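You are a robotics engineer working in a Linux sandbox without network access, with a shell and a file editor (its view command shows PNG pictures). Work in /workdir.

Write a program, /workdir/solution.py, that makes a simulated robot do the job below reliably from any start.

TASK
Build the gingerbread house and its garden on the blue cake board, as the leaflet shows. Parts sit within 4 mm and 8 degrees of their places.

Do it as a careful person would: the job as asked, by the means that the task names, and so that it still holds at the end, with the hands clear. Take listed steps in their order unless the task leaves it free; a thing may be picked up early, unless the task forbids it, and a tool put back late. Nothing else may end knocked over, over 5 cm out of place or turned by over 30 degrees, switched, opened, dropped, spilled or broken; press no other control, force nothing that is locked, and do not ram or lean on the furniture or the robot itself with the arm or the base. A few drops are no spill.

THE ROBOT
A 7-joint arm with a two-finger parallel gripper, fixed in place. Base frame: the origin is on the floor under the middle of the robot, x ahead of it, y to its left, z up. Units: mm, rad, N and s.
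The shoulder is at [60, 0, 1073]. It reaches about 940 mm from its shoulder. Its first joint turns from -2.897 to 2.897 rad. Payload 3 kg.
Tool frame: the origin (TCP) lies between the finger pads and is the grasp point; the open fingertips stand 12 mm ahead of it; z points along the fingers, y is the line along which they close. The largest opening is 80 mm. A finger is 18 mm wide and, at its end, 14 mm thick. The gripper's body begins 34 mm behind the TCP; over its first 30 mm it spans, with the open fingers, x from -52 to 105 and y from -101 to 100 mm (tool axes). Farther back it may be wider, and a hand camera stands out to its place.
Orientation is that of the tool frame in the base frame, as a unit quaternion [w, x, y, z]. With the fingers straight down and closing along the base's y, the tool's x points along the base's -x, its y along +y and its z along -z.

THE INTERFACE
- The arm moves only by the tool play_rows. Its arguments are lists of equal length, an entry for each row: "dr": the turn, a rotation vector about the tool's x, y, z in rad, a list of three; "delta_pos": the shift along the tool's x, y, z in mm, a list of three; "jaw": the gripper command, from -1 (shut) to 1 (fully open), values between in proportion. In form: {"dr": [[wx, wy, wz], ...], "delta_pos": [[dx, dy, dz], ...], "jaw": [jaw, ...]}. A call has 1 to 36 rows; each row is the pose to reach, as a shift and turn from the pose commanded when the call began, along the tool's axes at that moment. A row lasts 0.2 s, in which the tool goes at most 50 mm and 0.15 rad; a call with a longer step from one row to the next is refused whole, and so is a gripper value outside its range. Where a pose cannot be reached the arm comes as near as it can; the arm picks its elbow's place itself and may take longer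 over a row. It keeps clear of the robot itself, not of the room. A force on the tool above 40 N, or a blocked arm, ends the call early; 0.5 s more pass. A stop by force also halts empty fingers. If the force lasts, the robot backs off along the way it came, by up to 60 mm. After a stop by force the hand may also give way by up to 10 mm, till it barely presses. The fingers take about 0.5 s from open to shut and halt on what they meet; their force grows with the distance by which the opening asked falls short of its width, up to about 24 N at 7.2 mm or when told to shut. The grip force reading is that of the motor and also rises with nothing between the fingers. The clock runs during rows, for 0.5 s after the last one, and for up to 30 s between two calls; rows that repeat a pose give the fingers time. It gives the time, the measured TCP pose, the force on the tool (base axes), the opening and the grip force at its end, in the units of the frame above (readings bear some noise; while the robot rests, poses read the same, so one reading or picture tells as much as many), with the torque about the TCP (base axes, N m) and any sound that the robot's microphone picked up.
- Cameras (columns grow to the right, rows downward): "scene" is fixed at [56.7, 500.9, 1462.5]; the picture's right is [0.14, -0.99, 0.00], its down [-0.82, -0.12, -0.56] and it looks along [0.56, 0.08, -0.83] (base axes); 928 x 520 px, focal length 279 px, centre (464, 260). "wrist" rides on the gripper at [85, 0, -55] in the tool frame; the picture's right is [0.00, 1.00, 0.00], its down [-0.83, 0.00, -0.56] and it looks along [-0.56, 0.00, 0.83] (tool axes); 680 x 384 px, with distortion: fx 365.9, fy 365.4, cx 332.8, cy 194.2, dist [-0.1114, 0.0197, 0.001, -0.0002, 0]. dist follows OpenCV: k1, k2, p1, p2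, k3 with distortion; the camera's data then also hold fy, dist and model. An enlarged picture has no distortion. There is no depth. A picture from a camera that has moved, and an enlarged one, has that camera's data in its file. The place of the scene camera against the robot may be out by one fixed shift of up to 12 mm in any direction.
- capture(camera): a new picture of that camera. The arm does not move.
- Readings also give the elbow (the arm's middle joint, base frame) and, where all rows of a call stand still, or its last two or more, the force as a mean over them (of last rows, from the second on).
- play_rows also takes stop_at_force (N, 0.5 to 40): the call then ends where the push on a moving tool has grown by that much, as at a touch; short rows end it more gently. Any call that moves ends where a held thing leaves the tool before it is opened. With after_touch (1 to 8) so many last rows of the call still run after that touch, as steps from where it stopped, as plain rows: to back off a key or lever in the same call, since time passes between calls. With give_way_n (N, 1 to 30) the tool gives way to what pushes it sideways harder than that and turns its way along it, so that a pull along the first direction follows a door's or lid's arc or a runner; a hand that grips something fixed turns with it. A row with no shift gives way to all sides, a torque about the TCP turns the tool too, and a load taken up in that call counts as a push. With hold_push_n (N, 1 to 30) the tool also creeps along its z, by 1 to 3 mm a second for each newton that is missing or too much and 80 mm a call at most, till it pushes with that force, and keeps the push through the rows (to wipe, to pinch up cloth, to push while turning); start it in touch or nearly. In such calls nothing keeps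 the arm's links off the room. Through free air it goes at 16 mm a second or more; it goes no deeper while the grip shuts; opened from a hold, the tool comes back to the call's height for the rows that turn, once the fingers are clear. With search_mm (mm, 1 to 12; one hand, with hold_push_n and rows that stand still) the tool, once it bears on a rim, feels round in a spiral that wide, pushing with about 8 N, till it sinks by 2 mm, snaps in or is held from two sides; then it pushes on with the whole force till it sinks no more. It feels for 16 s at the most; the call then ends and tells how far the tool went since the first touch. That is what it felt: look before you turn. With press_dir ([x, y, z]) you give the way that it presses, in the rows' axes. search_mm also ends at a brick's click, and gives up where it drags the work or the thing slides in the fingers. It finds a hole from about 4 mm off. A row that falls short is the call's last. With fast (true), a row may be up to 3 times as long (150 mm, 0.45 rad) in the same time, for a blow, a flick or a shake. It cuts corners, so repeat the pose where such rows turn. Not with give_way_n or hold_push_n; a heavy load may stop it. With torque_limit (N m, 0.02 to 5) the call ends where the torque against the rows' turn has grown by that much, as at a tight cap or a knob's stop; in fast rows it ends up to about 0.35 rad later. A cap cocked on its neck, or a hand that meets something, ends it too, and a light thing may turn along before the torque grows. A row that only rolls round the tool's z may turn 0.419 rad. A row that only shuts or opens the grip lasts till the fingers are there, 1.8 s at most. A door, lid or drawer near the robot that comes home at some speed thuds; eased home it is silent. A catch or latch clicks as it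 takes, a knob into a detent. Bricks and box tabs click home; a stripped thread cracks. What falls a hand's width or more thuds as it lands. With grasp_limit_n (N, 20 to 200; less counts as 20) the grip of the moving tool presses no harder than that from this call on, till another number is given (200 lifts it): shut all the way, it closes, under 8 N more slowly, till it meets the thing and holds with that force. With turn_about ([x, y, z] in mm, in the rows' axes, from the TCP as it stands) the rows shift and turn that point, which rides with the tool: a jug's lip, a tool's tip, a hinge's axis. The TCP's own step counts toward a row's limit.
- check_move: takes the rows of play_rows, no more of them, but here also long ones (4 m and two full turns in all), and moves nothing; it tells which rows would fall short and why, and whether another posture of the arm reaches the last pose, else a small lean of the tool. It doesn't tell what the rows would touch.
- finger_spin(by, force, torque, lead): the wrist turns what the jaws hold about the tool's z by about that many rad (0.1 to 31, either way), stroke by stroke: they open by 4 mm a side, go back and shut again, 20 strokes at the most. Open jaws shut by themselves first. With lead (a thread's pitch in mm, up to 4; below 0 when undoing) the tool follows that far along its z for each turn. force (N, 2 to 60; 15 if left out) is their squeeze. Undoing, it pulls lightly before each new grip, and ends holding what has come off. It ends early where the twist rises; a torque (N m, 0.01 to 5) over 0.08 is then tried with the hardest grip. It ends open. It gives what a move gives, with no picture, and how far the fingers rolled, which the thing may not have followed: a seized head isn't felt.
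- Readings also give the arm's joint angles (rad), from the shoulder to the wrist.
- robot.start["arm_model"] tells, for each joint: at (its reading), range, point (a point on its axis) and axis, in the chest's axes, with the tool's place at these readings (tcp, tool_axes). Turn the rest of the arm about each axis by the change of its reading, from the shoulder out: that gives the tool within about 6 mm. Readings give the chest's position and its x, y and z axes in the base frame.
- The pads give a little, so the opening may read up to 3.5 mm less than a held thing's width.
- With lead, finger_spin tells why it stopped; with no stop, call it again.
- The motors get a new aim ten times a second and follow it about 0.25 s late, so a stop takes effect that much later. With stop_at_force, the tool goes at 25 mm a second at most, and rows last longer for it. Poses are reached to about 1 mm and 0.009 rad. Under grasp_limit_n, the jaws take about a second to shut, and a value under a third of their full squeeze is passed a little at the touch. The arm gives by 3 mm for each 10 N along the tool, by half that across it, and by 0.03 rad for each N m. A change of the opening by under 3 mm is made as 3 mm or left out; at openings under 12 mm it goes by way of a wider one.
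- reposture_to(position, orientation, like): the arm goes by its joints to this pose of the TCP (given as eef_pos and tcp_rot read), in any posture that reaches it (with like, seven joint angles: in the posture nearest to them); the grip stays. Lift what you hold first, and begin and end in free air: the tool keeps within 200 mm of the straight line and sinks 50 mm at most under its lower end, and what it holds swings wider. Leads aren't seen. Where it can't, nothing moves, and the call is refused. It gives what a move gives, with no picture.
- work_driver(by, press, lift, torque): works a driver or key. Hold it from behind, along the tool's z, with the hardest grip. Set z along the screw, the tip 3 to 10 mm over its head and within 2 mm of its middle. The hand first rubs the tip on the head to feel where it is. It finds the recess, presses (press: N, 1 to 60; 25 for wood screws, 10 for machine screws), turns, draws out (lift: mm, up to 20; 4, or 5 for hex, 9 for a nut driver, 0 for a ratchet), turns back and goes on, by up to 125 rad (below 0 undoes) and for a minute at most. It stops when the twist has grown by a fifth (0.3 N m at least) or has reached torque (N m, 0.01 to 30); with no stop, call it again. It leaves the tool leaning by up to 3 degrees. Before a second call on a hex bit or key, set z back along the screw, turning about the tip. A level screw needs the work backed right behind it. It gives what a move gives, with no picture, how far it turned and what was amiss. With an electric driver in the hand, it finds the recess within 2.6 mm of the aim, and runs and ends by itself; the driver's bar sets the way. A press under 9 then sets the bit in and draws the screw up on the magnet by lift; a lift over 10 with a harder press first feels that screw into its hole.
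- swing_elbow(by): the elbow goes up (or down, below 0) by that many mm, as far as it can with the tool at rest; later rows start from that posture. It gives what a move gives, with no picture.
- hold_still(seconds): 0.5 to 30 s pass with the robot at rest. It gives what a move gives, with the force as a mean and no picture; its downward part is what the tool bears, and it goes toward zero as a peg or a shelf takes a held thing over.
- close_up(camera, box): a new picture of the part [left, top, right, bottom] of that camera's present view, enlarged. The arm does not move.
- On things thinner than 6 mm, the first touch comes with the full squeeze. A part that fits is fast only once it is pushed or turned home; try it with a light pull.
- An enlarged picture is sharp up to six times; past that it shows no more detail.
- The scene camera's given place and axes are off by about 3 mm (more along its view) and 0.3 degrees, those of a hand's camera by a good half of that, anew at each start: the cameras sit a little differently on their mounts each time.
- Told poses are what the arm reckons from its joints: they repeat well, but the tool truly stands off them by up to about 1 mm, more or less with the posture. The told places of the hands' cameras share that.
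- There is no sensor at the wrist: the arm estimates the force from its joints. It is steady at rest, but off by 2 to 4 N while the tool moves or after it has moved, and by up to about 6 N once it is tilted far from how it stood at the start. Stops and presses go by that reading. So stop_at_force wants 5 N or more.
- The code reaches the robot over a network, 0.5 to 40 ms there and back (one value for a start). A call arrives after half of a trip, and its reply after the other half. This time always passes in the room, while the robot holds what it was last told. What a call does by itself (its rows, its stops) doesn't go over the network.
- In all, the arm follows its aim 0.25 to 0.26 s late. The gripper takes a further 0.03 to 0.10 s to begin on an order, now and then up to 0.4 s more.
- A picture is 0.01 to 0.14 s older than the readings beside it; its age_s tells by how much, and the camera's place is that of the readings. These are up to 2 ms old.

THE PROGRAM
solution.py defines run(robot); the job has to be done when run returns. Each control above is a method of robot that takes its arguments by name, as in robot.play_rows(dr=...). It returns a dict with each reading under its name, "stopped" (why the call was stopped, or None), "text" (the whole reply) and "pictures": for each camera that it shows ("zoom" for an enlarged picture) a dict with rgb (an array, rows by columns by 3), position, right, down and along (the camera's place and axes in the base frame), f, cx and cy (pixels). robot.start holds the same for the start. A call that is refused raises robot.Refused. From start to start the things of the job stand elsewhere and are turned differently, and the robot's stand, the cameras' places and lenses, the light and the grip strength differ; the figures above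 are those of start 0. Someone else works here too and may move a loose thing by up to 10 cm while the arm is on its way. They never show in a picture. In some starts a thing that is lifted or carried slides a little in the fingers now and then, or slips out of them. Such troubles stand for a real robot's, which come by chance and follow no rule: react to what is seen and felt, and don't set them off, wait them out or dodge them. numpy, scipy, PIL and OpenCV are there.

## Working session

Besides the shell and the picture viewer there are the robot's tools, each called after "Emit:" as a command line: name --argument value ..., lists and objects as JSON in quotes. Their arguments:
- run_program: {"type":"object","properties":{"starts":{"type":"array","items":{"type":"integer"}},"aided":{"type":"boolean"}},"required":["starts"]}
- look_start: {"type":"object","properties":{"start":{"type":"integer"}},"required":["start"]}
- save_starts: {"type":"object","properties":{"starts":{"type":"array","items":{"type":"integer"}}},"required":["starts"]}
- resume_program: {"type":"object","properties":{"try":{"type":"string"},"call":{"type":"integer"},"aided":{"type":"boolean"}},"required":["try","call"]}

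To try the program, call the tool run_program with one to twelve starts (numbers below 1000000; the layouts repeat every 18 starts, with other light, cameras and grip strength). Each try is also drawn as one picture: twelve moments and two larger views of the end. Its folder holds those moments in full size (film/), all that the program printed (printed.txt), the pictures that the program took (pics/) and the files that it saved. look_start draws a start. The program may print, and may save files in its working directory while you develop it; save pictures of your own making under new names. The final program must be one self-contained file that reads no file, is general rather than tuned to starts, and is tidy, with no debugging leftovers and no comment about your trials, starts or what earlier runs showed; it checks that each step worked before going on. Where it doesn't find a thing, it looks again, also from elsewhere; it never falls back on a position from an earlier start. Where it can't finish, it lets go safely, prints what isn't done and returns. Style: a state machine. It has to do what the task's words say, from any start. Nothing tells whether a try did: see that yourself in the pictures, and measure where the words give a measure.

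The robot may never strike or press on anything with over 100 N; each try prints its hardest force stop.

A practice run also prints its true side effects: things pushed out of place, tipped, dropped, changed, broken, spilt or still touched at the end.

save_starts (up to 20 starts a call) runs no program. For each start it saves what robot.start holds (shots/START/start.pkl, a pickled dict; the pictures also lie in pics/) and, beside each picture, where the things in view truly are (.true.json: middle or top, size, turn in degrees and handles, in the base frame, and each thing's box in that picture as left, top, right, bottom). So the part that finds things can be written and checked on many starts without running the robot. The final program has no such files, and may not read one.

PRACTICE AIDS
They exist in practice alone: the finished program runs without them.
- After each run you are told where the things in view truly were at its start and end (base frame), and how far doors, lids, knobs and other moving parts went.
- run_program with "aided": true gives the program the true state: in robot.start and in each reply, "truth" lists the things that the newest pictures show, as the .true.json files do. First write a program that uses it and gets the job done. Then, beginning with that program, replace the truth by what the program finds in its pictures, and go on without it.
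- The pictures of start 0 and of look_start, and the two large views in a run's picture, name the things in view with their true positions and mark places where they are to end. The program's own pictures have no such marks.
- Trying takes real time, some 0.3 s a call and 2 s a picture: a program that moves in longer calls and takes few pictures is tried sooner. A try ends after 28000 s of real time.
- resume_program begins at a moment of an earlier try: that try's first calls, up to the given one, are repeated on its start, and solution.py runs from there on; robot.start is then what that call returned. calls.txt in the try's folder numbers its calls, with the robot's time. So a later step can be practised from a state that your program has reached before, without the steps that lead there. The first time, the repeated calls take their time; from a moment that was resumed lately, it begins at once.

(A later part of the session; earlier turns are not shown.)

```bash
cd /workdir; cat src/a_geometry.py src/b_shapes.py
```

```text
"""Builds the gingerbread house and its garden on the cake board, in the leaflet's order.

Every thing is known by its shape, and found by fitting that shape to the pictures of
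the hand's camera. Lengths are in mm and angles in rad; a pose is a 4 x 4 matrix.
"""
import functools
import heapq
import itertools
from dataclasses import dataclass, replace

import cv2
import numpy as np
from scipy.spatial import KDTree
from scipy.spatial.distance import cdist
from scipy.spatial.transform import Rotation

# ---------------------------------------------------------------------------- geometry

X, Y, Z = np.eye(3)
rad = np.radians


def pose(position=(0, 0, 0), turn=(0, 0, 0)):
    """The pose with this position and this rotation vector or matrix."""
    T = np.eye(4)
    turn = np.asarray(turn, float)
    T[:3, :3] = turn if turn.ndim == 2 else Rotation.from_rotvec(turn).as_matrix()
    T[:3, 3] = position
    return T


def turned(axis, angle):
    return pose(turn=np.multiply(axis, angle))


def inverse(T):
    return pose(-T[:3, :3].T @ T[:3, 3], T[:3, :3].T)


def apply(T, points):
    return np.asarray(points, float) @ T[:3, :3].T + T[:3, 3]


def shifted(T, shift):
    """The pose T moved along the base's axes."""
    return pose(shift) @ T


def twist(T):
    return np.r_[T[:3, 3], Rotation.from_matrix(T[:3, :3]).as_rotvec()]


def squared(T):
    """The pose T without the rounding errors that its axes have gathered."""
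    return pose(*np.split(twist(T), 2))


def gap(A, B):
    """The distance and the angle between two poses."""
    step = twist(inverse(A) @ B)
    return np.linalg.norm(step[:3]), np.linalg.norm(step[3:])


def between(A, B, share):
    step = twist(inverse(A) @ B) * share
    return A @ pose(step[:3], step[3:])


def heading(vector):
    return np.arctan2(vector[1], vector[0])


def wrapped(angle):
    return (angle + np.pi) % (2 * np.pi) - np.pi


def unit(vectors):
    return vectors / np.maximum(np.linalg.norm(vectors, axis=-1, keepdims=True), 1e-9)


class Solid:
    """A convex solid of one material, spanned by two rings with equally many corners."""

    def __init__(self, first, second, material):
        first, second = np.asarray(first, float), np.asarray(second, float)
        self.material = material
        self.corners = np.vstack([first, second])
        first_next, second_next = np.roll(first, -1, 0), np.roll(second, -1, 0)
        normals = unit(np.vstack([np.cross(second_next - first, second - first_next),
                                  np.cross(first, first_next).sum(0),
                                  np.cross(second, second_next).sum(0)]))
        anchors = np.vstack([first, first[0], second[0]])
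        normals *= np.sign(((anchors - self.corners.mean(0)) * normals).sum(1))[:, None]
        self.planes = np.c_[normals, (normals * anchors).sum(1)]
        sides, caps = normals[:-2], np.repeat(normals[-2:, None], len(first), 1)
        # An edge is its two ends and the normals of the two faces that meet in it.
        self.edges = np.vstack([np.stack([first, first_next, sides, caps[0]], 1),
                                np.stack([second, second_next, sides, caps[1]], 1),
                                np.stack([first, second, sides, np.roll(sides, 1, 0)], 1)])


def slab(outline, y0, y1, material):
    """A convex outline in x and z, drawn out along y."""
    return Solid([(x, y0, z) for x, z in outline], [(x, y1, z) for x, z in outline], material)


def block(x0, x1, y0, y1, z0, z1, material):
    return slab([(x0, z0), (x1, z0), (x1, z1), (x0, z1)], y0, y1, material)


def mirrored(outline):
    return [(-x, z) for x, z in outline]


def symmetric(half):
    """The whole outline of a right half that is given from the bottom up."""
    return list(half) + [(-x, z) for x, z in half[::-1] if x]


def lathed(profile, material, sides=16):
    """A convex body of revolution from its (radius, z) profile."""
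    angles = np.arange(sides) * 2 * np.pi / sides
    rings = [np.c_[r * np.cos(angles), r * np.sin(angles), np.full(sides, z)] for r, z in profile]
    return [Solid(a, b, material) for a, b in zip(rings, rings[1:])]


def bead(start, end, height, chamfer):
    """The cross-section of a rail: upright sides under a chamfered top."""
    inset, drop = chamfer
    return [(start, 0), (end, 0), (end, height - drop), (end - inset, height),
            (start + inset, height), (start, height - drop)]


def rail(x0, x1, y0, y1, height, chamfer, material):
    """A straight rail that runs along the longer side of its footprint."""
    if y1 - y0 > x1 - x0:
        return slab(bead(x0, x1, height, chamfer), y0, y1, material)
    section = bead(y0, y1, height, chamfer)
    return Solid([(x0, y, z) for y, z in section], [(x1, y, z) for y, z in section], material)


def socket(x, y, half_x, half_y, width, height, chamfer, material):
    """Four rails round a rectangular opening."""
    return ([rail(x - half_x, x + half_x, y0, y0 + width, height, chamfer, material)
             for y0 in (y - half_y - width, y + half_y)]
            + [rail(x0, x0 + width, y - half_y - width, y + half_y + width, height, chamfer, material)
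               for x0 in (x - half_x - width, x + half_x)])


def collar(x, y, inner, outer, height, chamfer, material, sides=16):
    """A rail bent into a ring."""
    section = bead(inner, outer, height, chamfer)
    cuts = [[(x + r * np.cos(a), y + r * np.sin(a), z) for r, z in section]
            for a in np.linspace(0, 2 * np.pi, sides + 1)]
    return [Solid(a, b, material) for a, b in zip(cuts, cuts[1:])]


def piping(strokes, half_thickness):
    """Icing lines on both faces of a flat part: the ends and the face's normal of each piece."""
    return [[(a[0], side * half_thickness, a[1]), (b[0], side * half_thickness, b[1]), side * Y]
            for side in (-1, 1) for stroke in strokes for a, b in zip(stroke, stroke[1:])]


def arc(x, z, radius, start, end, pieces):
    return [(x + radius * np.cos(a), z + radius * np.sin(a)) for a in np.linspace(start, end, pieces + 1)]


def window(x, z, half_x, half_z):
    return ([[(x - half_x, z + k * half_z), (x + half_x, z + k * half_z)] for k in (-1, 0, 1)]
            + [[(x + k * half_x, z - half_z), (x + k * half_x, z + half_z)] for k in (-1, 0, 1)])


def along_pieces(pieces, spacing):
    """Points at about equal spacing on straight pieces: the piece and the share of its length."""
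    lengths = np.linalg.norm(pieces[:, 1] - pieces[:, 0], axis=1)
    marks = np.arange(spacing / 2, lengths.sum(), spacing)
    ends = np.cumsum(lengths)
    piece = np.searchsorted(ends, marks)
    margin = np.minimum(0.5, 0.8 / lengths[piece])
    return piece, np.clip(1 - (ends[piece] - marks) / lengths[piece], margin, 1 - margin)


class Shape:
    """A union of convex solids, with the icing lines that are drawn on it."""

    def __init__(self, solids, lines=()):
        self.solids = solids
        self.planes = np.tile([0.0, 0.0, 0.0, 1e6], (len(solids), max(len(s.planes) for s in solids), 1))
        for planes, solid in zip(self.planes, solids):
            planes[:len(solid.planes)] = solid.planes
        self.centres = np.array([(s.corners.min(0) + s.corners.max(0)) / 2 for s in solids])
        self.radii = np.array([np.linalg.norm(s.corners - c, axis=1).max() for s, c in zip(solids, self.centres)])
        self.materials = np.array([s.material for s in solids])
        self.edges = np.vstack([s.edges for s in solids])
        self.lines = np.array(lines, float).reshape(-1, 3, 3)
        self.corners = np.vstack([s.corners for s in solids])
        self.centre, self.half = (self.corners.min(0) + self.corners.max(0)) / 2, np.ptp(self.corners, axis=0) / 2
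        self.radius = np.linalg.norm(self.corners - self.centre, axis=1).max()

    def wires(self):
        """Points all along the edges."""
        piece, share = along_pieces(self.edges, 3.0)
        starts, ends = self.edges[piece, 0], self.edges[piece, 1]
        points = np.vstack([self.corners, starts + share[:, None] * (ends - starts)])
        return points[np.unique(np.round(points / 1.5), axis=0, return_index=True)[1]]

    def squashed(self, frame, share):
        """The shape pressed to a share of its width along a frame's y."""
        M = frame @ np.diag([1, share, 1, 1]) @ inverse(frame)
        return Shape([Solid(*np.split(apply(M, s.corners), 2), s.material) for s in self.solids],
                     [(*apply(M, line[:2]), line[2]) for line in self.lines])

    def distance(self, points, limit):
        """How near the points come to the solids, up to the limit; below 0 is inside."""
        points = points[(np.abs(points - self.centre) < self.half + limit).all(1)]
        if not len(points):
            return limit
        point, solid = np.nonzero(cdist(points, self.centres) < self.radii + limit)
        outside = np.einsum('ijk,ik->ij', self.planes[solid, :, :3], points[point]) - self.planes[solid, :, 3]
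        return outside.max(1).min(initial=limit)

    def meet(self, origin, rays):
        """Where unit rays from one origin enter the solids: ray, distance, material, normal."""
        offsets = self.centres - origin
        ray, solid = np.nonzero((offsets ** 2).sum(1) - (rays @ offsets.T) ** 2 < self.radii ** 2)
        room = (self.planes[..., 3] - self.planes[..., :3] @ origin)[solid]
        rate = np.einsum('ijk,ik->ij', self.planes[solid, :, :3], rays[ray]) + 1e-12
        reach = room / rate
        entries = np.where(rate < 0, reach, -np.inf)
        face = entries.argmax(1)
        entry = entries[np.arange(len(face)), face]
        hit = (entry > 0) & (entry < np.where(rate > 0, reach, np.inf).min(1))
        return ray[hit], entry[hit], self.materials[solid[hit]], self.planes[solid[hit], face[hit], :3]


def lying(shape, turn, level):
    """The pose at the origin in which a shape, so turned, rests on a level."""
    return pose((0, 0, level - apply(turn, shape.corners)[:, 2].min())) @ turn


NOWHERE = pose((0, 0, -5000))


class Body:
    """A shape at a pose. A body that stands on a carrier goes along when that is moved."""

    def __init__(self, shape, T=NOWHERE, carrier=None):
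        self.shape = shape
        self.put(T, carrier)

    def put(self, T, carrier):
        self.carrier = carrier
        self.T = T

    @property
    def T(self):
        return self.carrier.T @ self.local if self.carrier else self.local

    @T.setter
    def T(self, T):
        self.local = inverse(self.carrier.T) @ T if self.carrier else T

    @property
    def centre(self):
        return apply(self.T, self.shape.centre)

    @property
    def found(self):
        return bool(self.T[2, 3] > 0)


def clearance(body, others, limit):
    """The narrowest gap between a body and the others, up to the limit."""
    least, centre, back = limit, body.centre, inverse(body.T)
    for other in others:
        if np.linalg.norm(other.centre - centre) < body.shape.radius + other.shape.radius + limit:
            T = back @ other.T
            least = min(least, other.shape.distance(apply(inverse(T), body.shape.corners), limit))
            if (np.abs(apply(T, other.shape.centre) - body.shape.centre)
                    < body.shape.half + np.abs(T[:3, :3]) @ other.shape.half + limit).all():
                least = min(least, body.shape.distance(apply(T, other.shape.wires), limit))
    return least


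def cast(bodies, origin, rays):
    """What each unit ray meets first: distance, index of the body, material and normal."""
    depth, owner = np.full(len(rays), np.inf), np.full(len(rays), -1)
    material, normal = np.full(len(rays), -1), np.zeros((len(rays), 3))
    for index, body in enumerate(bodies):
        offset = body.centre - origin
        near = np.flatnonzero(offset @ offset - (rays @ offset) ** 2 < body.shape.radius ** 2)
        if not len(near):
            continue
        R = body.T[:3, :3]
        ray, entry, stuff, facing = body.shape.meet(apply(inverse(body.T), origin), rays[near] @ R)
        order = np.argsort(-entry)
        order = order[entry[order] < depth[near[ray[order]]]]
        ray = near[ray[order]]
        depth[ray], owner[ray], material[ray], normal[ray] = entry[order], index, stuff[order], facing[order] @ R.T
    return depth, owner, material, normal


# ------------------------------------------------------------------------------ the kit
# A part's origin is the middle of its foot; x runs along it and y through it.

(WHITE, BLUE, GINGER, WOOD, DARK_GREEN, PALE_GREEN, PINK, CHOCOLATE, RED, YELLOW, PURPLE, ORANGE,
 CLOTH, CREAM, BLACK, STEEL, CANDY) = range(17)

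TABLE_TOP = 740.0
BOARD_TOP = TABLE_TOP + 14
RACK_TOP = TABLE_TOP + 10
TRAY_FLOOR = TABLE_TOP + 4
EAVE, RIDGE = (66.5, 53.1), (0, 105)    # the ends of a gable's slope

# Places on the board; x runs along the house's front and y to its back.
HOUSE_Y, DOOR_Y = 40.5, -21.2
TREES = [(-107.5, -24.9), (107.5, -24.9)]
GUMDROPS = [(-46.2, -52.1), (0, -56.1), (46.2, -52.1)]
FENCES = [(-78.4, -92.25), (78.4, -92.25)]
STICKS = [(-24.1, -92.2), (24.1, -92.2)]


def board_shape():
    chamfer, solids = (2, 2), [block(-145, 145, -115, 115, -14, 0, BLUE)]
    solids += socket(0, HOUSE_Y, 55.6, 45.6, 6, 12.5, chamfer, WHITE)
    solids += socket(0, HOUSE_Y, 41.9, 31.9, 6, 12.5, chamfer, WHITE)
    solids += socket(0, DOOR_Y, 15.8, 4.0, 6, 9.4, chamfer, WHITE)
    for x, y in TREES:
        solids += [rail(x - 9.3, x + 9.3, y0, y0 + 6, 10.5, chamfer, WHITE) for y0 in (y - 32.7, y + 26.7)]
        solids += [rail(x0, x0 + 6, y0, y0 + 21.9, 10.5, chamfer, WHITE)
                   for x0 in (x - 9.35, x + 3.35) for y0 in (y - 26.6, y + 4.7)]
    for x, y in FENCES:
        solids += socket(x, y, 30.8, 3.85, 6, 9.4, chamfer, WHITE)
    for x, y in STICKS:
        solids += collar(x, y, 6.5, 11.4, 15.3, (1.5, 2), WHITE)
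    for x, y in GUMDROPS:
        solids += collar(x, y, 11.1, 14.8, 6.8, (1.25, 1.5), WHITE)
    return Shape(solids)


def gable_shape():
    hook = [(66.7, 43.9), (76.8, 56.5), (71.7, 60), EAVE]
    outlines = [symmetric([(54.75, 0), (54.75, 41)]), symmetric([(54.75, 41), hook[0], EAVE, RIDGE]),
                hook, mirrored(hook)]
    strokes = [[(-52.75, 58.3), (0, 99.85), (52.75, 58.3)], arc(0, 74.8, 9, 0, 2 * np.pi, 12),
               *window(-35, 35.7, 8, 10), *window(35, 35.7, 8, 10)]
    return Shape([slab(outline, -3.5, 3.5, GINGER) for outline in outlines], piping(strokes, 3.85))


def wall_shape():
    return Shape([block(-37, 37, -3.5, 3.5, 0, 58, GINGER)], piping(window(0, 31.5, 13, 10), 3.7))


def door_shape():
    outline = [(-14.7, 0), (14.7, 0)] + arc(0, 32.15, 14.7, 0, np.pi, 8)
    strokes = [arc(0, 31.8, 11.1, 0, np.pi, 6), [(0, 10), (0, 35)]]
    return Shape([slab(outline, -3.5, 3.5, CHOCOLATE)], piping(strokes, 3.5))


def roof_shape():
    """A roof panel, lying flat; its x points to the eave."""
    solids = [block(-41.35, 41.35, -60, 60, 0, 6.1, GINGER), block(-4.2, 20.8, -13.6, 13.6, 6.1, 24.8, GINGER),
              block(-6.2, 23, -15.15, 15.15, 24.8, 25.9, WHITE)]
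    rows = [[(x + 7 * abs(np.sin(np.pi * k / 4)), 4 * k - 56, 6.95) for k in range(29)]
            for x in np.arange(-33.9, 30, 15)]
    return Shape(solids, [(a, b, Z) for row in rows for a, b in zip(row, row[1:])])


def chimney_shape():
    leg = [(0, 15), (20.8, 0), (20.8, 16.3), (13.75, 21.6), (0, 21.6)]
    solids = [slab(outline, -12.8, 12.8, RED)
              for outline in (leg, mirrored(leg), symmetric([(13.75, 21.6), (13.75, 43)]))]
    return Shape(solids + [block(-15, 15, -13.9, 13.9, 43, 45.3, WHITE)],
                 piping([[(-11, z), (11, z)] for z in (27, 34)], 13))


def tree_shape(whole, halves, material):
    """A slotted tree, from the outlines of its whole tiers and of the right halves of its slit ones."""
    outlines = [symmetric(half) for half in whole] + halves + [mirrored(half) for half in halves]
    strokes = [[(side * 7.2, z), (side * x, z - 3)] for side in (-1, 1)
               for x, z in ((22, 16.6), (18, 33.5), (14, 53))]
    return Shape([slab(outline, -3, 3, material) for outline in outlines], piping(strokes, 2.8))


def dark_tree_shape():
    return tree_shape([[(26, 0), (26, 10.8), (16.75, 28.3)], [(21.7, 28.3), (19, 34.1)]],
                      [[(3.7, 34.1), (19, 34.1), (12, 48.5), (3.7, 48.5)],
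                       [(3.7, 48.5), (16.75, 48.5), (9.35, 70), (3.7, 70)]], DARK_GREEN)


def pale_tree_shape():
    return tree_shape([[(18.4, 36), (12, 48.5)], [(16.75, 48.5), (9.35, 70), (2.2, 78)]],
                      [[(3.7, 0), (26, 0), (26, 10.8), (16.75, 28.3), (3.7, 28.3)],
                       [(3.7, 28.3), (21.7, 28.3), (18.4, 36), (3.7, 36)]], PALE_GREEN)


def gumdrop_shape(material):
    return Shape(lathed([(10, 0), (10, 13), (8.3, 17.8), (4.5, 21.1)], material))


def fence_shape():
    half = 29.85 / 4
    pickets = half * np.array([-3, -1, 1, 3])
    solids = [slab([(x - half, 0), (x + half, 0), (x + half, 30.4), (x, 34.8), (x - half, 30.4)], -3.5, 3.5, PINK)
              for x in pickets]
    return Shape(solids, piping([[(-27, 20.5), (27, 20.5)]] + [[(x, 9), (x, 29)] for x in pickets], 4))


def stick_shape():
    return Shape(lathed([(6, 0), (6, 56)], CANDY))


# The rack's slots, from the door's: for each kind of part their half length, half width and places.
RACK_SLOTS = {
    'gable': (57, 5.1, [(-68, 212), (-108, 265)]),
    'wall': (39.1, 5.1, [(-32, 159), (-144, 159)]),
    'door': (17, 5.1, [(0, 0)]),
    'dark tree': (27.9, 4.7, [(-78, 53), (-168, 53)]),
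    'pale tree': (27.9, 4.7, [(-78, 106), (-168, 106)]),
    'fence': (32, 5.1, [(-78, 0), (-168, 0)]),
    'candy stick': (7.1, 7.1, [(0, 53), (0, 106)]),
}


def rack_shape():
    solids = [block(-212.65, 36.55, -24.85, 294.4, -10, 0, WOOD)]
    for half_x, half_y, places in RACK_SLOTS.values():
        for x, y in places:
            solids += (collar(x, y, half_x, 12.1, 12.1, (1.5, 2), WOOD, 12) if half_x == half_y
                       else socket(x, y, half_x, half_y, 5, 10.6, (1.5, 2), WOOD))
    return Shape(solids)


def tray_shape():
    rim = [(0, 0), (2, 0), (8, 9.5), (6.5, 12), (3, 12), (0, 4)]
    mitres = [[(x * (105.5 + out), y * (149.5 + out), z) for out, z in rim]
              for x, y in ((1, 1), (-1, 1), (-1, -1), (1, -1), (1, 1))]
    return Shape([block(-106, 106, -150, 150, 0, 4, CREAM)]
                 + [Solid(a, b, STEEL) for a, b in zip(mitres, mitres[1:])])


def leaflet_shape():
    """The sheet leans back from its foot; the blue plan is printed in its lower right corner."""
    lean = turned(X, -rad(29))

    def sheet(x0, x1, z0, z1, y, material):
        faces = [apply(lean, [(x0, at, z0), (x1, at, z0), (x1, at, z1), (x0, at, z1)]) for at in (y, 3)]
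        return Solid(*faces, material)
    return Shape([sheet(-211, 211, 0, 303, 0, WHITE), sheet(107, 195, 11, 80, -0.1, BLUE)])


@functools.cache
def hand_shape(opening):
    """The gripper with its camera and the wrist, in the tool frame."""
    def ring(half_x, y0, y1, z):
        return [(-half_x, y0, z), (half_x, y0, z), (half_x, y1, z), (-half_x, y1, z)]

    solids = [Solid(ring(19, -101, 101, -34), ring(26, -101, 101, -70), STEEL),
              block(-31, 31, -101, 101, -110, -70, STEEL), block(-52, -28, -26, 26, -82, -46, STEEL),
              block(-46, 46, -88, 46, -152, -100, STEEL), block(-62, 62, -62, 62, -290, -152, STEEL),
              slab([(95, -50), (111, -69), (91, -84), (77, -64)], -13, 13, BLACK),
              slab([(30, -88), (80, -66), (88, -80), (30, -102)], -6, 6, BLACK)]
    for side in (-1, 1):
        y = side * (opening / 2 + np.array([0, 10, 14.5, 6, 15, 26]))
        solids += [Solid(ring(9, y[0], y[1], 12), ring(9, y[0], y[1], -6), BLACK),
                   Solid(ring(9, y[1], y[2], 12), ring(9, y[1], y[2], -6), STEEL),
                   Solid(ring(9, y[3], y[2], -6), ring(10.5, y[4], y[5], -24), STEEL),
                   Solid(ring(10.5, y[4], y[5], -24), ring(10.5, y[4], y[5], -34), STEEL)]
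    return Shape(solids)
```

```bash
cd /workdir; cat src/c_vision.py
```

```text
# ------------------------------------------------------------------------------ vision

# The tone of each material in white light.
TONES = np.float32([
    (4.80, 0.00, 0.00), (4.55, -0.42, -0.04), (4.05, 1.00, -0.02), (4.30, 0.56, -0.06),
    (3.75, -0.06, -0.45), (4.15, 0.37, -0.51), (4.40, 0.39, 0.23), (3.60, 0.48, 0.02),
    (3.85, 1.16, 0.42), (4.40, 1.48, -0.61), (4.25, -0.20, 0.65), (4.30, 1.58, -0.18),
    (4.60, 0.02, -0.14), (4.85, 0.17, -0.03), (3.65, 0.00, 0.00), (4.65, -0.02, 0.00), (4.80, 0.00, 0.00)])
TO_TONES = np.float32([[1 / 3, 1, 0.5], [1 / 3, 0, -1], [1 / 3, -1, 0.5]])
TONE_WEIGHTS = np.float32(np.linalg.inv([
    np.diag([0.55, 0.1, 0.04]) ** 2 + np.outer(hue, hue) * 0.17 ** 2 + np.eye(3) * (hue @ hue) * 0.04 ** 2
    for hue in TONES * [0, 1, 1]]))
TABLE = Body(Shape([block(-600, 1500, -600, 1500, -100, 0, CLOTH)]), pose((0, 0, TABLE_TOP)))
CHANCE = np.random.default_rng(0)


def tones(rgb):
    """Log brightness and two log colour ratios; shade changes only the first."""
    return np.log(np.asarray(rgb, np.float32) + 6) @ TO_TONES


def likeness(seen, material, slack=1.7):
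    """How well tones agree with the colour of a material, from 0 to 1."""
    off = seen - TONES[material]
    return np.exp(-0.5 * ((off[..., None, :] @ TONE_WEIGHTS[material])[..., 0, :] * off).sum(-1) / slack ** 2)


def stripiness(seen):
    """How well tones agree with a candy stick's red stripe, which blurs into pink."""
    return np.maximum(likeness(seen, RED), likeness(seen, PINK))


class View:
    """A picture without distortion, the pose of the camera, and the hand as it stood."""

    def __init__(self, picture, hand, correction=np.eye(4), gains=(1, 1, 1)):
        axes = Rotation.from_matrix(np.c_[picture['right'], picture['down'], picture['along']])
        self.told = pose(picture['position'], axes.as_matrix())
        self.hand = hand
        self.focal = picture['f']
        self.middle = np.array([picture['cx'], picture['cy']])
        self.rgb = picture['rgb']
        self.size = np.array(self.rgb.shape[1::-1])
        self.adjust(correction, gains)

    def adjust(self, correction, gains):
        self.T = self.told @ correction
        self.smooth = cv2.GaussianBlur(self.rgb.astype(np.float32), (0, 0), 0.7) * np.float32(gains)

    @property
    def origin(self):
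        return self.T[:3, 3]

    def project(self, points):
        """The pixels of points of the base frame, and their depths."""
        local = (points - self.origin) @ self.T[:3, :3]
        depth = np.maximum(local[..., 2], 1e-3)
        return self.middle + self.focal * local[..., :2] / depth[..., None], depth

    def rays(self, pixels):
        flat = (pixels - self.middle) / self.focal
        return unit(np.c_[flat, np.ones(len(flat))]) @ self.T[:3, :3].T

    def on_level(self, pixels, height):
        """The points at this height that the pixels show."""
        rays = self.rays(pixels)
        return self.origin + rays * ((height - self.origin[2]) / np.minimum(rays[:, 2], -1e-3))[:, None]

    def holds(self, pixels, margin=0):
        return ((pixels > margin) & (pixels < self.size - margin)).all(-1)

    def sample(self, pixels):
        grid = np.float32(pixels - 0.5)
        return cv2.remap(self.smooth, grid[..., 0], grid[..., 1], cv2.INTER_LINEAR, borderMode=cv2.BORDER_REPLICATE)

    def compare(self, bodies, step):
        """A grid of pixels, the tones seen there, and the material and the distance that should be there."""
        grid = np.mgrid[step // 2:self.size[1]:step, step // 2:self.size[0]:step][::-1].transpose(1, 2, 0) + 0.5
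        depth, _, material, _ = cast([self.hand, *bodies], self.origin, self.rays(grid.reshape(-1, 2)))
        without_icing = cv2.erode(self.smooth, np.ones((3, 3)))[step // 2::step, step // 2::step]
        return grid, tones(without_icing), material.reshape(grid.shape[:2]), depth.reshape(grid.shape[:2])


class Marks:
    """The points of a body's edges and icing lines that a view should show, each with the
    places across it at which the picture does show such an edge or line."""

    CHOICES = 5

    def __init__(self, view, body, others, reach, count=700):
        self.view, self.body = view, body
        shape, bodies = body.shape, [body, view.hand] + [other for other in others if other is not body]
        eye = apply(inverse(body.T), view.origin)
        facing = np.einsum('ijk,ik->ij', shape.edges[:, 2:], unit(eye - shape.edges[:, 0]))
        sharp = (shape.edges[:, 2] * shape.edges[:, 3]).sum(1) < 0.6
        grounded = (shape.edges[:, :2, 2] == 0).all(1)
        edges = np.flatnonzero((facing.max(1) > 0) & ((facing.min(1) <= 0) | sharp | grounded))
        lines = np.flatnonzero((shape.lines[:, 2] * unit(eye - shape.lines[:, 0])).sum(1) > 0.3)
        self.source = np.r_[edges, len(shape.edges) + lines]
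        pieces = np.vstack([shape.edges[edges, :2], shape.lines[lines, :2]])
        total = np.linalg.norm(pieces[:, 1] - pieces[:, 0], axis=1).sum()
        piece, share = along_pieces(pieces, max(0.7, total / (2.5 * count)))
        course = pieces[piece, 1] - pieces[piece, 0]
        points = pieces[piece, 0] + share[:, None] * course
        pixels, depth = view.project(apply(body.T, points))
        tangents = view.project(apply(body.T, points + 0.1 * unit(course)))[0] - pixels
        scale = depth / view.focal
        kept = np.flatnonzero(view.holds(pixels, 5) & (np.linalg.norm(tangents, axis=1) * scale > 0.015))
        normals = unit(tangents[kept]) @ np.array([[0, 1], [-1, 0]])
        aside = normals * (0.35 / scale[kept])[:, None]
        spots = np.vstack([pixels[kept], pixels[kept] - aside, pixels[kept] + aside])
        met, owner, material, normal = (a.reshape(3, len(kept), *a.shape[1:])
                                        for a in cast(bodies, view.origin, view.rays(spots)))
        distance = np.linalg.norm(points[kept] - eye, axis=1)
        is_line = piece[kept] >= len(edges)
        candy, material = material[1:] == CANDY, np.where(material == CANDY, WHITE, material)
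        differ = material[1] != material[2]
        folded = ((normal[1] * normal[2]).sum(1) < 0.6) | (np.ptp(np.minimum(met[1:], 1e4), axis=0) > 6)
        own = (owner[1:] == 0).any(0) & (met[1:].max(0) > distance - 3)
        shown = (met[0] > distance - 0.4) & np.where(is_line, (owner == 0).all(0), own & (differ | folded))
        kept, normals = kept[shown], normals[shown]
        self.source, self.share = self.source[piece[kept]], share[kept]
        self.points, self.pixels, self.normals, self.scale = points[kept], pixels[kept], normals, scale[kept]
        self.is_line, self.sides = is_line[shown], material[1:, shown]
        self.own_side = (owner[1:] == 0)[:, shown]
        self.candy, self.upright = candy[:, shown], np.abs(unit(course[kept])[:, 2]) > 0.9
        self.weights = np.where(self.is_line | differ[shown], 1.0, 0.25)
        # The marks of one edge share its error, so a long edge tells little more than a short one.
        self.shares = 1 / (1 + np.bincount(self.source)[self.source] / 15) if len(kept) else np.zeros(0)
        self.outward = (self.own_side[0] * 1.0 - self.own_side[1]) * ~self.is_line
        self.offsets, self.qualities = self._candidates(reach)

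    def __len__(self):
        return len(self.points)

    def _edge_quality(self, before, after, sides):
        """How well the tones on the two sides of each place suit an edge between these materials."""
        (first, second), own = sides[..., None], self.own_side[..., None]
        weigh = np.float32([0.5, 1, 1])
        step, expected = (after - before) * weigh, (TONES[second] - TONES[first]) * weigh
        height, extent = np.linalg.norm(step, axis=-1), np.linalg.norm(expected, axis=-1)
        known = (first != second) & (np.minimum(first, second) >= 0)
        agreement = np.clip((unit(step) * unit(expected)).sum(-1), 0, 1) ** 2
        as_expected = known * agreement * np.clip(height / np.maximum(0.5 * extent, 0.08), 0, 1)
        inside = (own[0] * likeness(before, first) + own[1] * likeness(after, second)) / np.maximum(own.sum(0), 1)
        outside = np.where(own[0], likeness(after, first), likeness(before, second))
        anyhow = np.where(first == second, np.clip(height / 0.08, 0, 1) * np.sqrt(outside),
                          np.clip(height / 0.25, 0, 1) * (1 - 0.8 * outside) * np.where(known, 0.5, 0.9))
        return np.sqrt(inside) * np.maximum(as_expected, anyhow)

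    def _candidates(self, reach):
        """For each point, the best offsets along its normal in mm, and their qualities."""
        if not len(self):
            return np.zeros((2, 0, self.CHOICES))
        stride = np.maximum(0.8, 0.12 / self.scale)
        half = int(np.clip(reach / np.median(stride * self.scale), 4, 90))
        steps = np.arange(-half - 12, half + 13)
        pixels = self.pixels[:, None] + self.normals[:, None] * (stride[:, None] * steps)[..., None]
        tangents = self.normals[:, None, ::-1] * [1.5, -1.5]
        colours = sum(self.view.sample(pixels + k * tangents) for k in (-1, 0, 1)) / 3
        profile = tones(colours)
        rows, inner = np.arange(len(self))[:, None], np.arange(11, len(steps) - 11)[None]

        def at(shift, values=profile):
            return values[rows, inner + shift]

        before, after = (at(-2) + at(-3) + at(-4)) / 3, (at(2) + at(3) + at(4)) / 3
        quality = self._edge_quality(before, after, self.sides)
        if self.candy.any():
            # A candy stick's stripe runs into its sides, but not into its ends.
            on_stripe = self._edge_quality(before, after, np.where(self.candy, RED, self.sides))
            beside_stripe = np.maximum(stripiness(before), stripiness(after)) * self.candy.any(0)[:, None]
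            quality = np.where(self.upright[:, None], np.maximum(quality, on_stripe), quality * (1 - beside_stripe))
        slope = np.linalg.norm(at(1, colours) + at(2, colours) - at(-1, colours) - at(-2, colours), axis=-1)

        width = np.clip(np.round(1.7 / (stride * self.scale)), 2, 11).astype(int)[:, None]
        core = (at(0) + at(width // 3) + at(-(width // 3)) + at(width // 2) + at(-(width // 2)))[..., 0] / 5
        flanks, first = (at(width), at(-width)), self.sides[0][:, None]
        ridge = core - np.maximum(flanks[0][..., 0], flanks[1][..., 0])
        icing = np.clip(ridge / np.where(first == PINK, 0.08, 0.3), 0, 1) \
            * np.sqrt(np.maximum(likeness(flanks[0], first), likeness(flanks[1], first)))
        quality = np.where(self.is_line[:, None], icing, quality)
        slope = np.where(self.is_line[:, None], core - (flanks[0] + flanks[1])[..., 0] / 2, slope)

        left, middle, right = slope[:, :-2], slope[:, 1:-1], slope[:, 2:]
        peaks = (middle >= left) & (middle > right) & self.view.holds(pixels[:, 12:-12], 3)
        quality = quality[:, 1:-1] * peaks
        places = steps[12:-12] + np.clip(0.5 * (right - left) / np.maximum(2 * middle - left - right, 1e-6), -1, 1)
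        best = np.argsort(-quality, axis=1)[:, :self.CHOICES]
        return places[rows, best] * (stride * self.scale)[:, None], quality[rows, best]

    def rates(self, pivot):
        """How far each point moves across its edge for a small twist of the body about the pivot."""
        points = apply(self.body.T, self.points)
        local = apply(inverse(self.view.T), points)
        across = np.c_[self.normals, -(self.normals * local[:, :2]).sum(1) / local[:, 2]]
        across = across @ self.view.T[:3, :3].T @ pivot[:3, :3]
        return np.c_[across, np.cross(apply(inverse(pivot), points), across)]


class Evidence:
    """The marks of several bodies and views, to be explained by one small change."""

    def __init__(self, marks):
        self.offsets = np.vstack([m.offsets for m in marks])
        self.weights = np.concatenate([m.weights for m in marks])
        self.qualities = np.vstack([m.qualities for m in marks]) * self.weights[:, None]
        self.shares = np.concatenate([m.shares for m in marks])
        self.blur = 0.6 * np.concatenate([m.scale for m in marks])

    def agreement(self, moves, tolerance):
        """How well each candidate of each mark agrees with these moves of the marks."""
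        misses = (self.offsets - moves[..., None]) / np.hypot(tolerance, self.blur)[:, None]
        return self.qualities * np.exp(-0.5 * misses ** 2)

    def explain(self, rates, spread, spent, reach):
        """The change that explains the marks best, given its usual spread and how much of it is spent."""
        change = np.zeros(len(spread))
        if reach > 2.5:
            stride = np.minimum(spread, 0.5 * reach / np.sqrt((rates ** 2).mean(0) + 1e-12))
            tries = CHANCE.normal(size=(500, len(spread))) * stride * np.linspace(0, 1, 500)[:, None] ** 0.3
            gains = [self.agreement(rates @ attempt, reach / 7).max(1).sum() for attempt in tries]
            change = tries[np.argmax(gains - 0.5 * (((tries + spent) / spread) ** 2).sum(1))]
        rows = np.arange(len(rates))
        for tolerance in np.geomspace(max(reach / 5, 0.5), max(reach / 15, 0.3), 7):
            agreement = self.agreement(rates @ change, tolerance)
            best = agreement.argmax(1)
            weighted = rates.T * agreement[rows, best] * self.shares / (2 * (tolerance ** 2 + self.blur ** 2))
            change = np.linalg.solve(weighted @ rates + np.diag(spread ** -2.0),
                                     weighted @ self.offsets[rows, best] - spent / spread ** 2)
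        return change

    def support(self, moves):
        """The share of the marks that the pictures bear out."""
        return np.minimum(self.agreement(moves, 0.6).max(1) / 0.5, self.weights).sum() / (self.weights.sum() + 5)


def fit(body, views, others, spread, reach, riders=(), frame=None):
    """Moves a body to where the views show it and its riders, and tells how well they bear it out.

    spread is the usual error of its pose as a twist in the frame, by default its own;
    reach is how far its edges may be off."""
    # The seventh unknown is how much fatter than its shape the body looks.
    spread = np.r_[np.maximum(spread, 1e-6), 0.3]
    frame = body.T if frame is None else frame
    anchor, spent = inverse(body.T) @ frame, np.zeros(7)
    while True:
        marks = [Marks(view, shown, [*others, body, *riders], reach, 700 if shown is body else 100)
                 for view in views for shown in (body, *riders)]
        if sum(map(len, marks)) < 8:
            return 0.0
        pivot, evidence = body.T @ anchor, Evidence(marks)
        rates = np.vstack([np.c_[m.rates(pivot), m.outward] for m in marks])
        change = evidence.explain(rates, spread, spent, reach)
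        body.T = squared(pivot @ pose(change[:3], change[3:6]) @ inverse(anchor))
        spent[:6] = twist(inverse(frame) @ body.T @ anchor)
        if reach <= 2.5:
            return evidence.support(rates @ change)
        reach = max(reach / 2.5, 2)


def calibrate(board, views, others):
    """Fits the board and the camera's seat on the hand together; returns the camera's correction."""
    spread = np.r_[5, 5, 0.02, [3] * 3, [0.006] * 3, np.tile([0.4] * 3 + [0.001] * 3, len(views))]
    spent = np.zeros(len(spread))
    for reach in (8, 5, 3, 2, 2):
        marks = [Marks(view, board, others, reach, 500) for view in views]
        blocks = []
        for index, m in enumerate(marks):
            own = np.zeros((len(m), len(views), 6))
            own[:, index] = -m.rates(m.view.T)
            blocks.append(np.c_[m.rates(board.T)[:, [0, 1, 5]], own[:, index], own.reshape(len(m), 6 * len(views))])
        change = Evidence(marks).explain(np.vstack(blocks), spread, spent, reach)
        spent += change
        board.T = board.T @ pose((*change[:2], 0), Z * change[2])
        correction = pose(spent[3:6], spent[6:9])
        for view, wobble in zip(views, spent[9:].reshape(-1, 6)):
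            view.T = view.told @ correction @ pose(wobble[:3], wobble[3:])
    return correction


def white_balance(board, views):
    """The gains of red, green and blue that give the board its usual tone."""
    seen = np.vstack([seen[material == BLUE] for _, seen, material, _ in (view.compare([board], 6) for view in views)])
    return np.exp((TONES[BLUE] - np.median(seen, 0)) @ np.linalg.inv(TO_TONES))


def probes(bodies, count=400):
    """Points all over a group of bodies, in the first one's frame, with the way they face and their material."""
    back = inverse(bodies[0].T)
    group = [Body(body.shape, back @ body.T) for body in bodies]
    corners = np.vstack([apply(body.T, body.shape.corners) for body in group])
    found = []
    for way in unit(np.array([way for way in itertools.product((-1, 0, 1), repeat=3) if any(way)], float)):
        origin = corners.mean(0) + 2000 * way
        rays = unit(CHANCE.uniform(corners.min(0), corners.max(0), (500, 3)) - origin)
        depth, _, material, normal = cast(group, origin, rays)
        hit = material >= 0
        found.append(np.c_[origin + rays[hit] * depth[hit, None], unit(normal[hit] + way), material[hit]])
    found = np.vstack(found)
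    materials = found[:, 6].astype(int)
    share = np.bincount(materials)[materials] ** -0.6
    chosen = CHANCE.choice(len(found), count, False, share / share.sum())
    return found[chosen, :3], found[chosen, 3:6], materials[chosen]


class Clues:
    """The colours of a group of bodies, as far as the views show them near a point and the known bodies do not
    explain them."""

    STEP = 2

    def __init__(self, group, views, known, middle, within):
        self.shape, self.views = group[0].shape, views
        self.points, self.ways, materials = probes(group)
        self.kinds, self.kind = np.unique(materials, return_inverse=True)
        self.grids, self.gains, self.depths = zip(*(self._chart(view, known, middle, within) for view in views))

    def _chart(self, view, known, middle, within):
        grid, seen, material, depth = view.compare(known, self.STEP)
        explained = np.maximum(likeness(seen, material) * (material >= 0), 0.25)
        gains = np.array([likeness(seen, kind, 1.3) - explained for kind in self.kinds])
        if list(self.kinds) == [CANDY]:
            # Much else is white too; a candy stick is told by the red stripes that go with it.
            stripes = stripiness(seen) - explained
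            patch = np.ones([round(16 * view.focal / np.linalg.norm(view.origin - middle) / self.STEP)] * 2)
            both = np.minimum(cv2.dilate(gains[0], patch), cv2.dilate(stripes, patch))
            gains[0] = np.minimum(2 * np.minimum(np.maximum(gains[0], stripes), both), 0.75)
        ground = view.on_level(grid.reshape(-1, 2), RACK_TOP).reshape(seen.shape)
        return grid, np.minimum(gains, np.linalg.norm((ground - middle)[..., :2], axis=-1) < within), depth

    def scores(self, poses):
        """How much the group would explain in each of the poses, and how much of it would show."""
        turns = poses[:, :3, :3].transpose(0, 2, 1)
        spots, facing = self.points @ turns + poses[:, None, :3, 3], self.ways @ turns
        total, showing = 0, 0
        for view, gains, depth in zip(self.views, self.gains, self.depths):
            pixels, distance = view.project(spots)[0], np.linalg.norm(view.origin - spots, axis=-1)
            column, row = np.moveaxis(np.clip(pixels, 0, view.size - 2).astype(int) // self.STEP, -1, 0)
            shown = view.holds(pixels, 2) & (distance < depth[row, column] + 8)
            frontal = shown * np.maximum((facing * (view.origin - spots)).sum(-1) / distance, 0) ** 2
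            total, showing = total + (frontal * gains[self.kind, row, column]).mean(1), showing + frontal.mean(1)
        return total, showing

    def _first_tries(self, rests, count):
        """Batches of poses, each of which lays one probe on a pixel of its colour."""
        for view, grid, gains in zip(self.views, self.grids, self.gains):
            for index in np.flatnonzero((gains > 0.3).any((1, 2)) & (self.kinds != WHITE)):
                poses = CHANCE.choice(rests, count)
                points = CHANCE.choice(self.points[self.kind == index], count)
                offsets = np.einsum('ijk,ik->ij', poses[:, :3, :3], points) + poses[:, :3, 3]
                spots = view.on_level(CHANCE.choice(grid[gains[index] > 0.3], count), offsets[:, 2])
                poses[:, :3, 3] += spots - offsets
                yield poses

    def _distinct(self, poses, scores, wanted):
        """The indices of the best poses that are unlike each other."""
        centres, chosen = poses[:, :3, :3] @ self.shape.centre + poses[:, :3, 3], []
        for index in np.argsort(-scores):
            apart = np.linalg.norm(centres[chosen] - centres[index], axis=1) > self.shape.radius / 2
            if (apart | ((poses[chosen, :3, :3] * poses[index, :3, :3]).sum((1, 2)) < 2.6)).all():
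                chosen.append(index)
            if len(chosen) == wanted:
                break
        return chosen

    def search(self, rests, tumbling=False, wanted=4):
        """The poses that explain the most, each with a merit of 1 at the most.

        They come from the rests, poses at the origin, by shifts and turns on the level, or by any if tumbling."""
        batches = list(self._first_tries(np.array(rests), 500))
        if not batches:
            return []
        poses, scores = np.vstack(batches), np.concatenate([self.scores(batch)[0] for batch in batches])
        poses = poses[self._distinct(poses, scores, 3 * wanted)]
        spread = np.repeat([self.shape.radius, 1.5], 3) * [1, 1, tumbling / 2, tumbling, tumbling, 1]
        for stride in np.geomspace(0.25, 0.015, 24 if tumbling else 10):
            steps = CHANCE.normal(size=(24 * len(poses), 6)) * spread * stride
            steps[::24] = 0
            near = np.repeat(poses, 24, 0)
            centres = near[:, :3, :3] @ self.shape.centre + near[:, :3, 3] + steps[:, :3]
            near[:, :3, :3] = Rotation.from_rotvec(steps[:, 3:]).as_matrix() @ near[:, :3, :3]
            near[:, :3, 3] = centres - near[:, :3, :3] @ self.shape.centre
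            scores = self.scores(near)[0].reshape(-1, 24)
            poses, scores = near[24 * np.arange(len(poses)) + scores.argmax(1)], scores.max(1)
        return [(merit, poses[index]) for index in self._distinct(poses, scores, wanted)
                for merit in [1 - 0.5 * (scores.max() - scores[index]) / max(scores.max(), 0.02)]]
```

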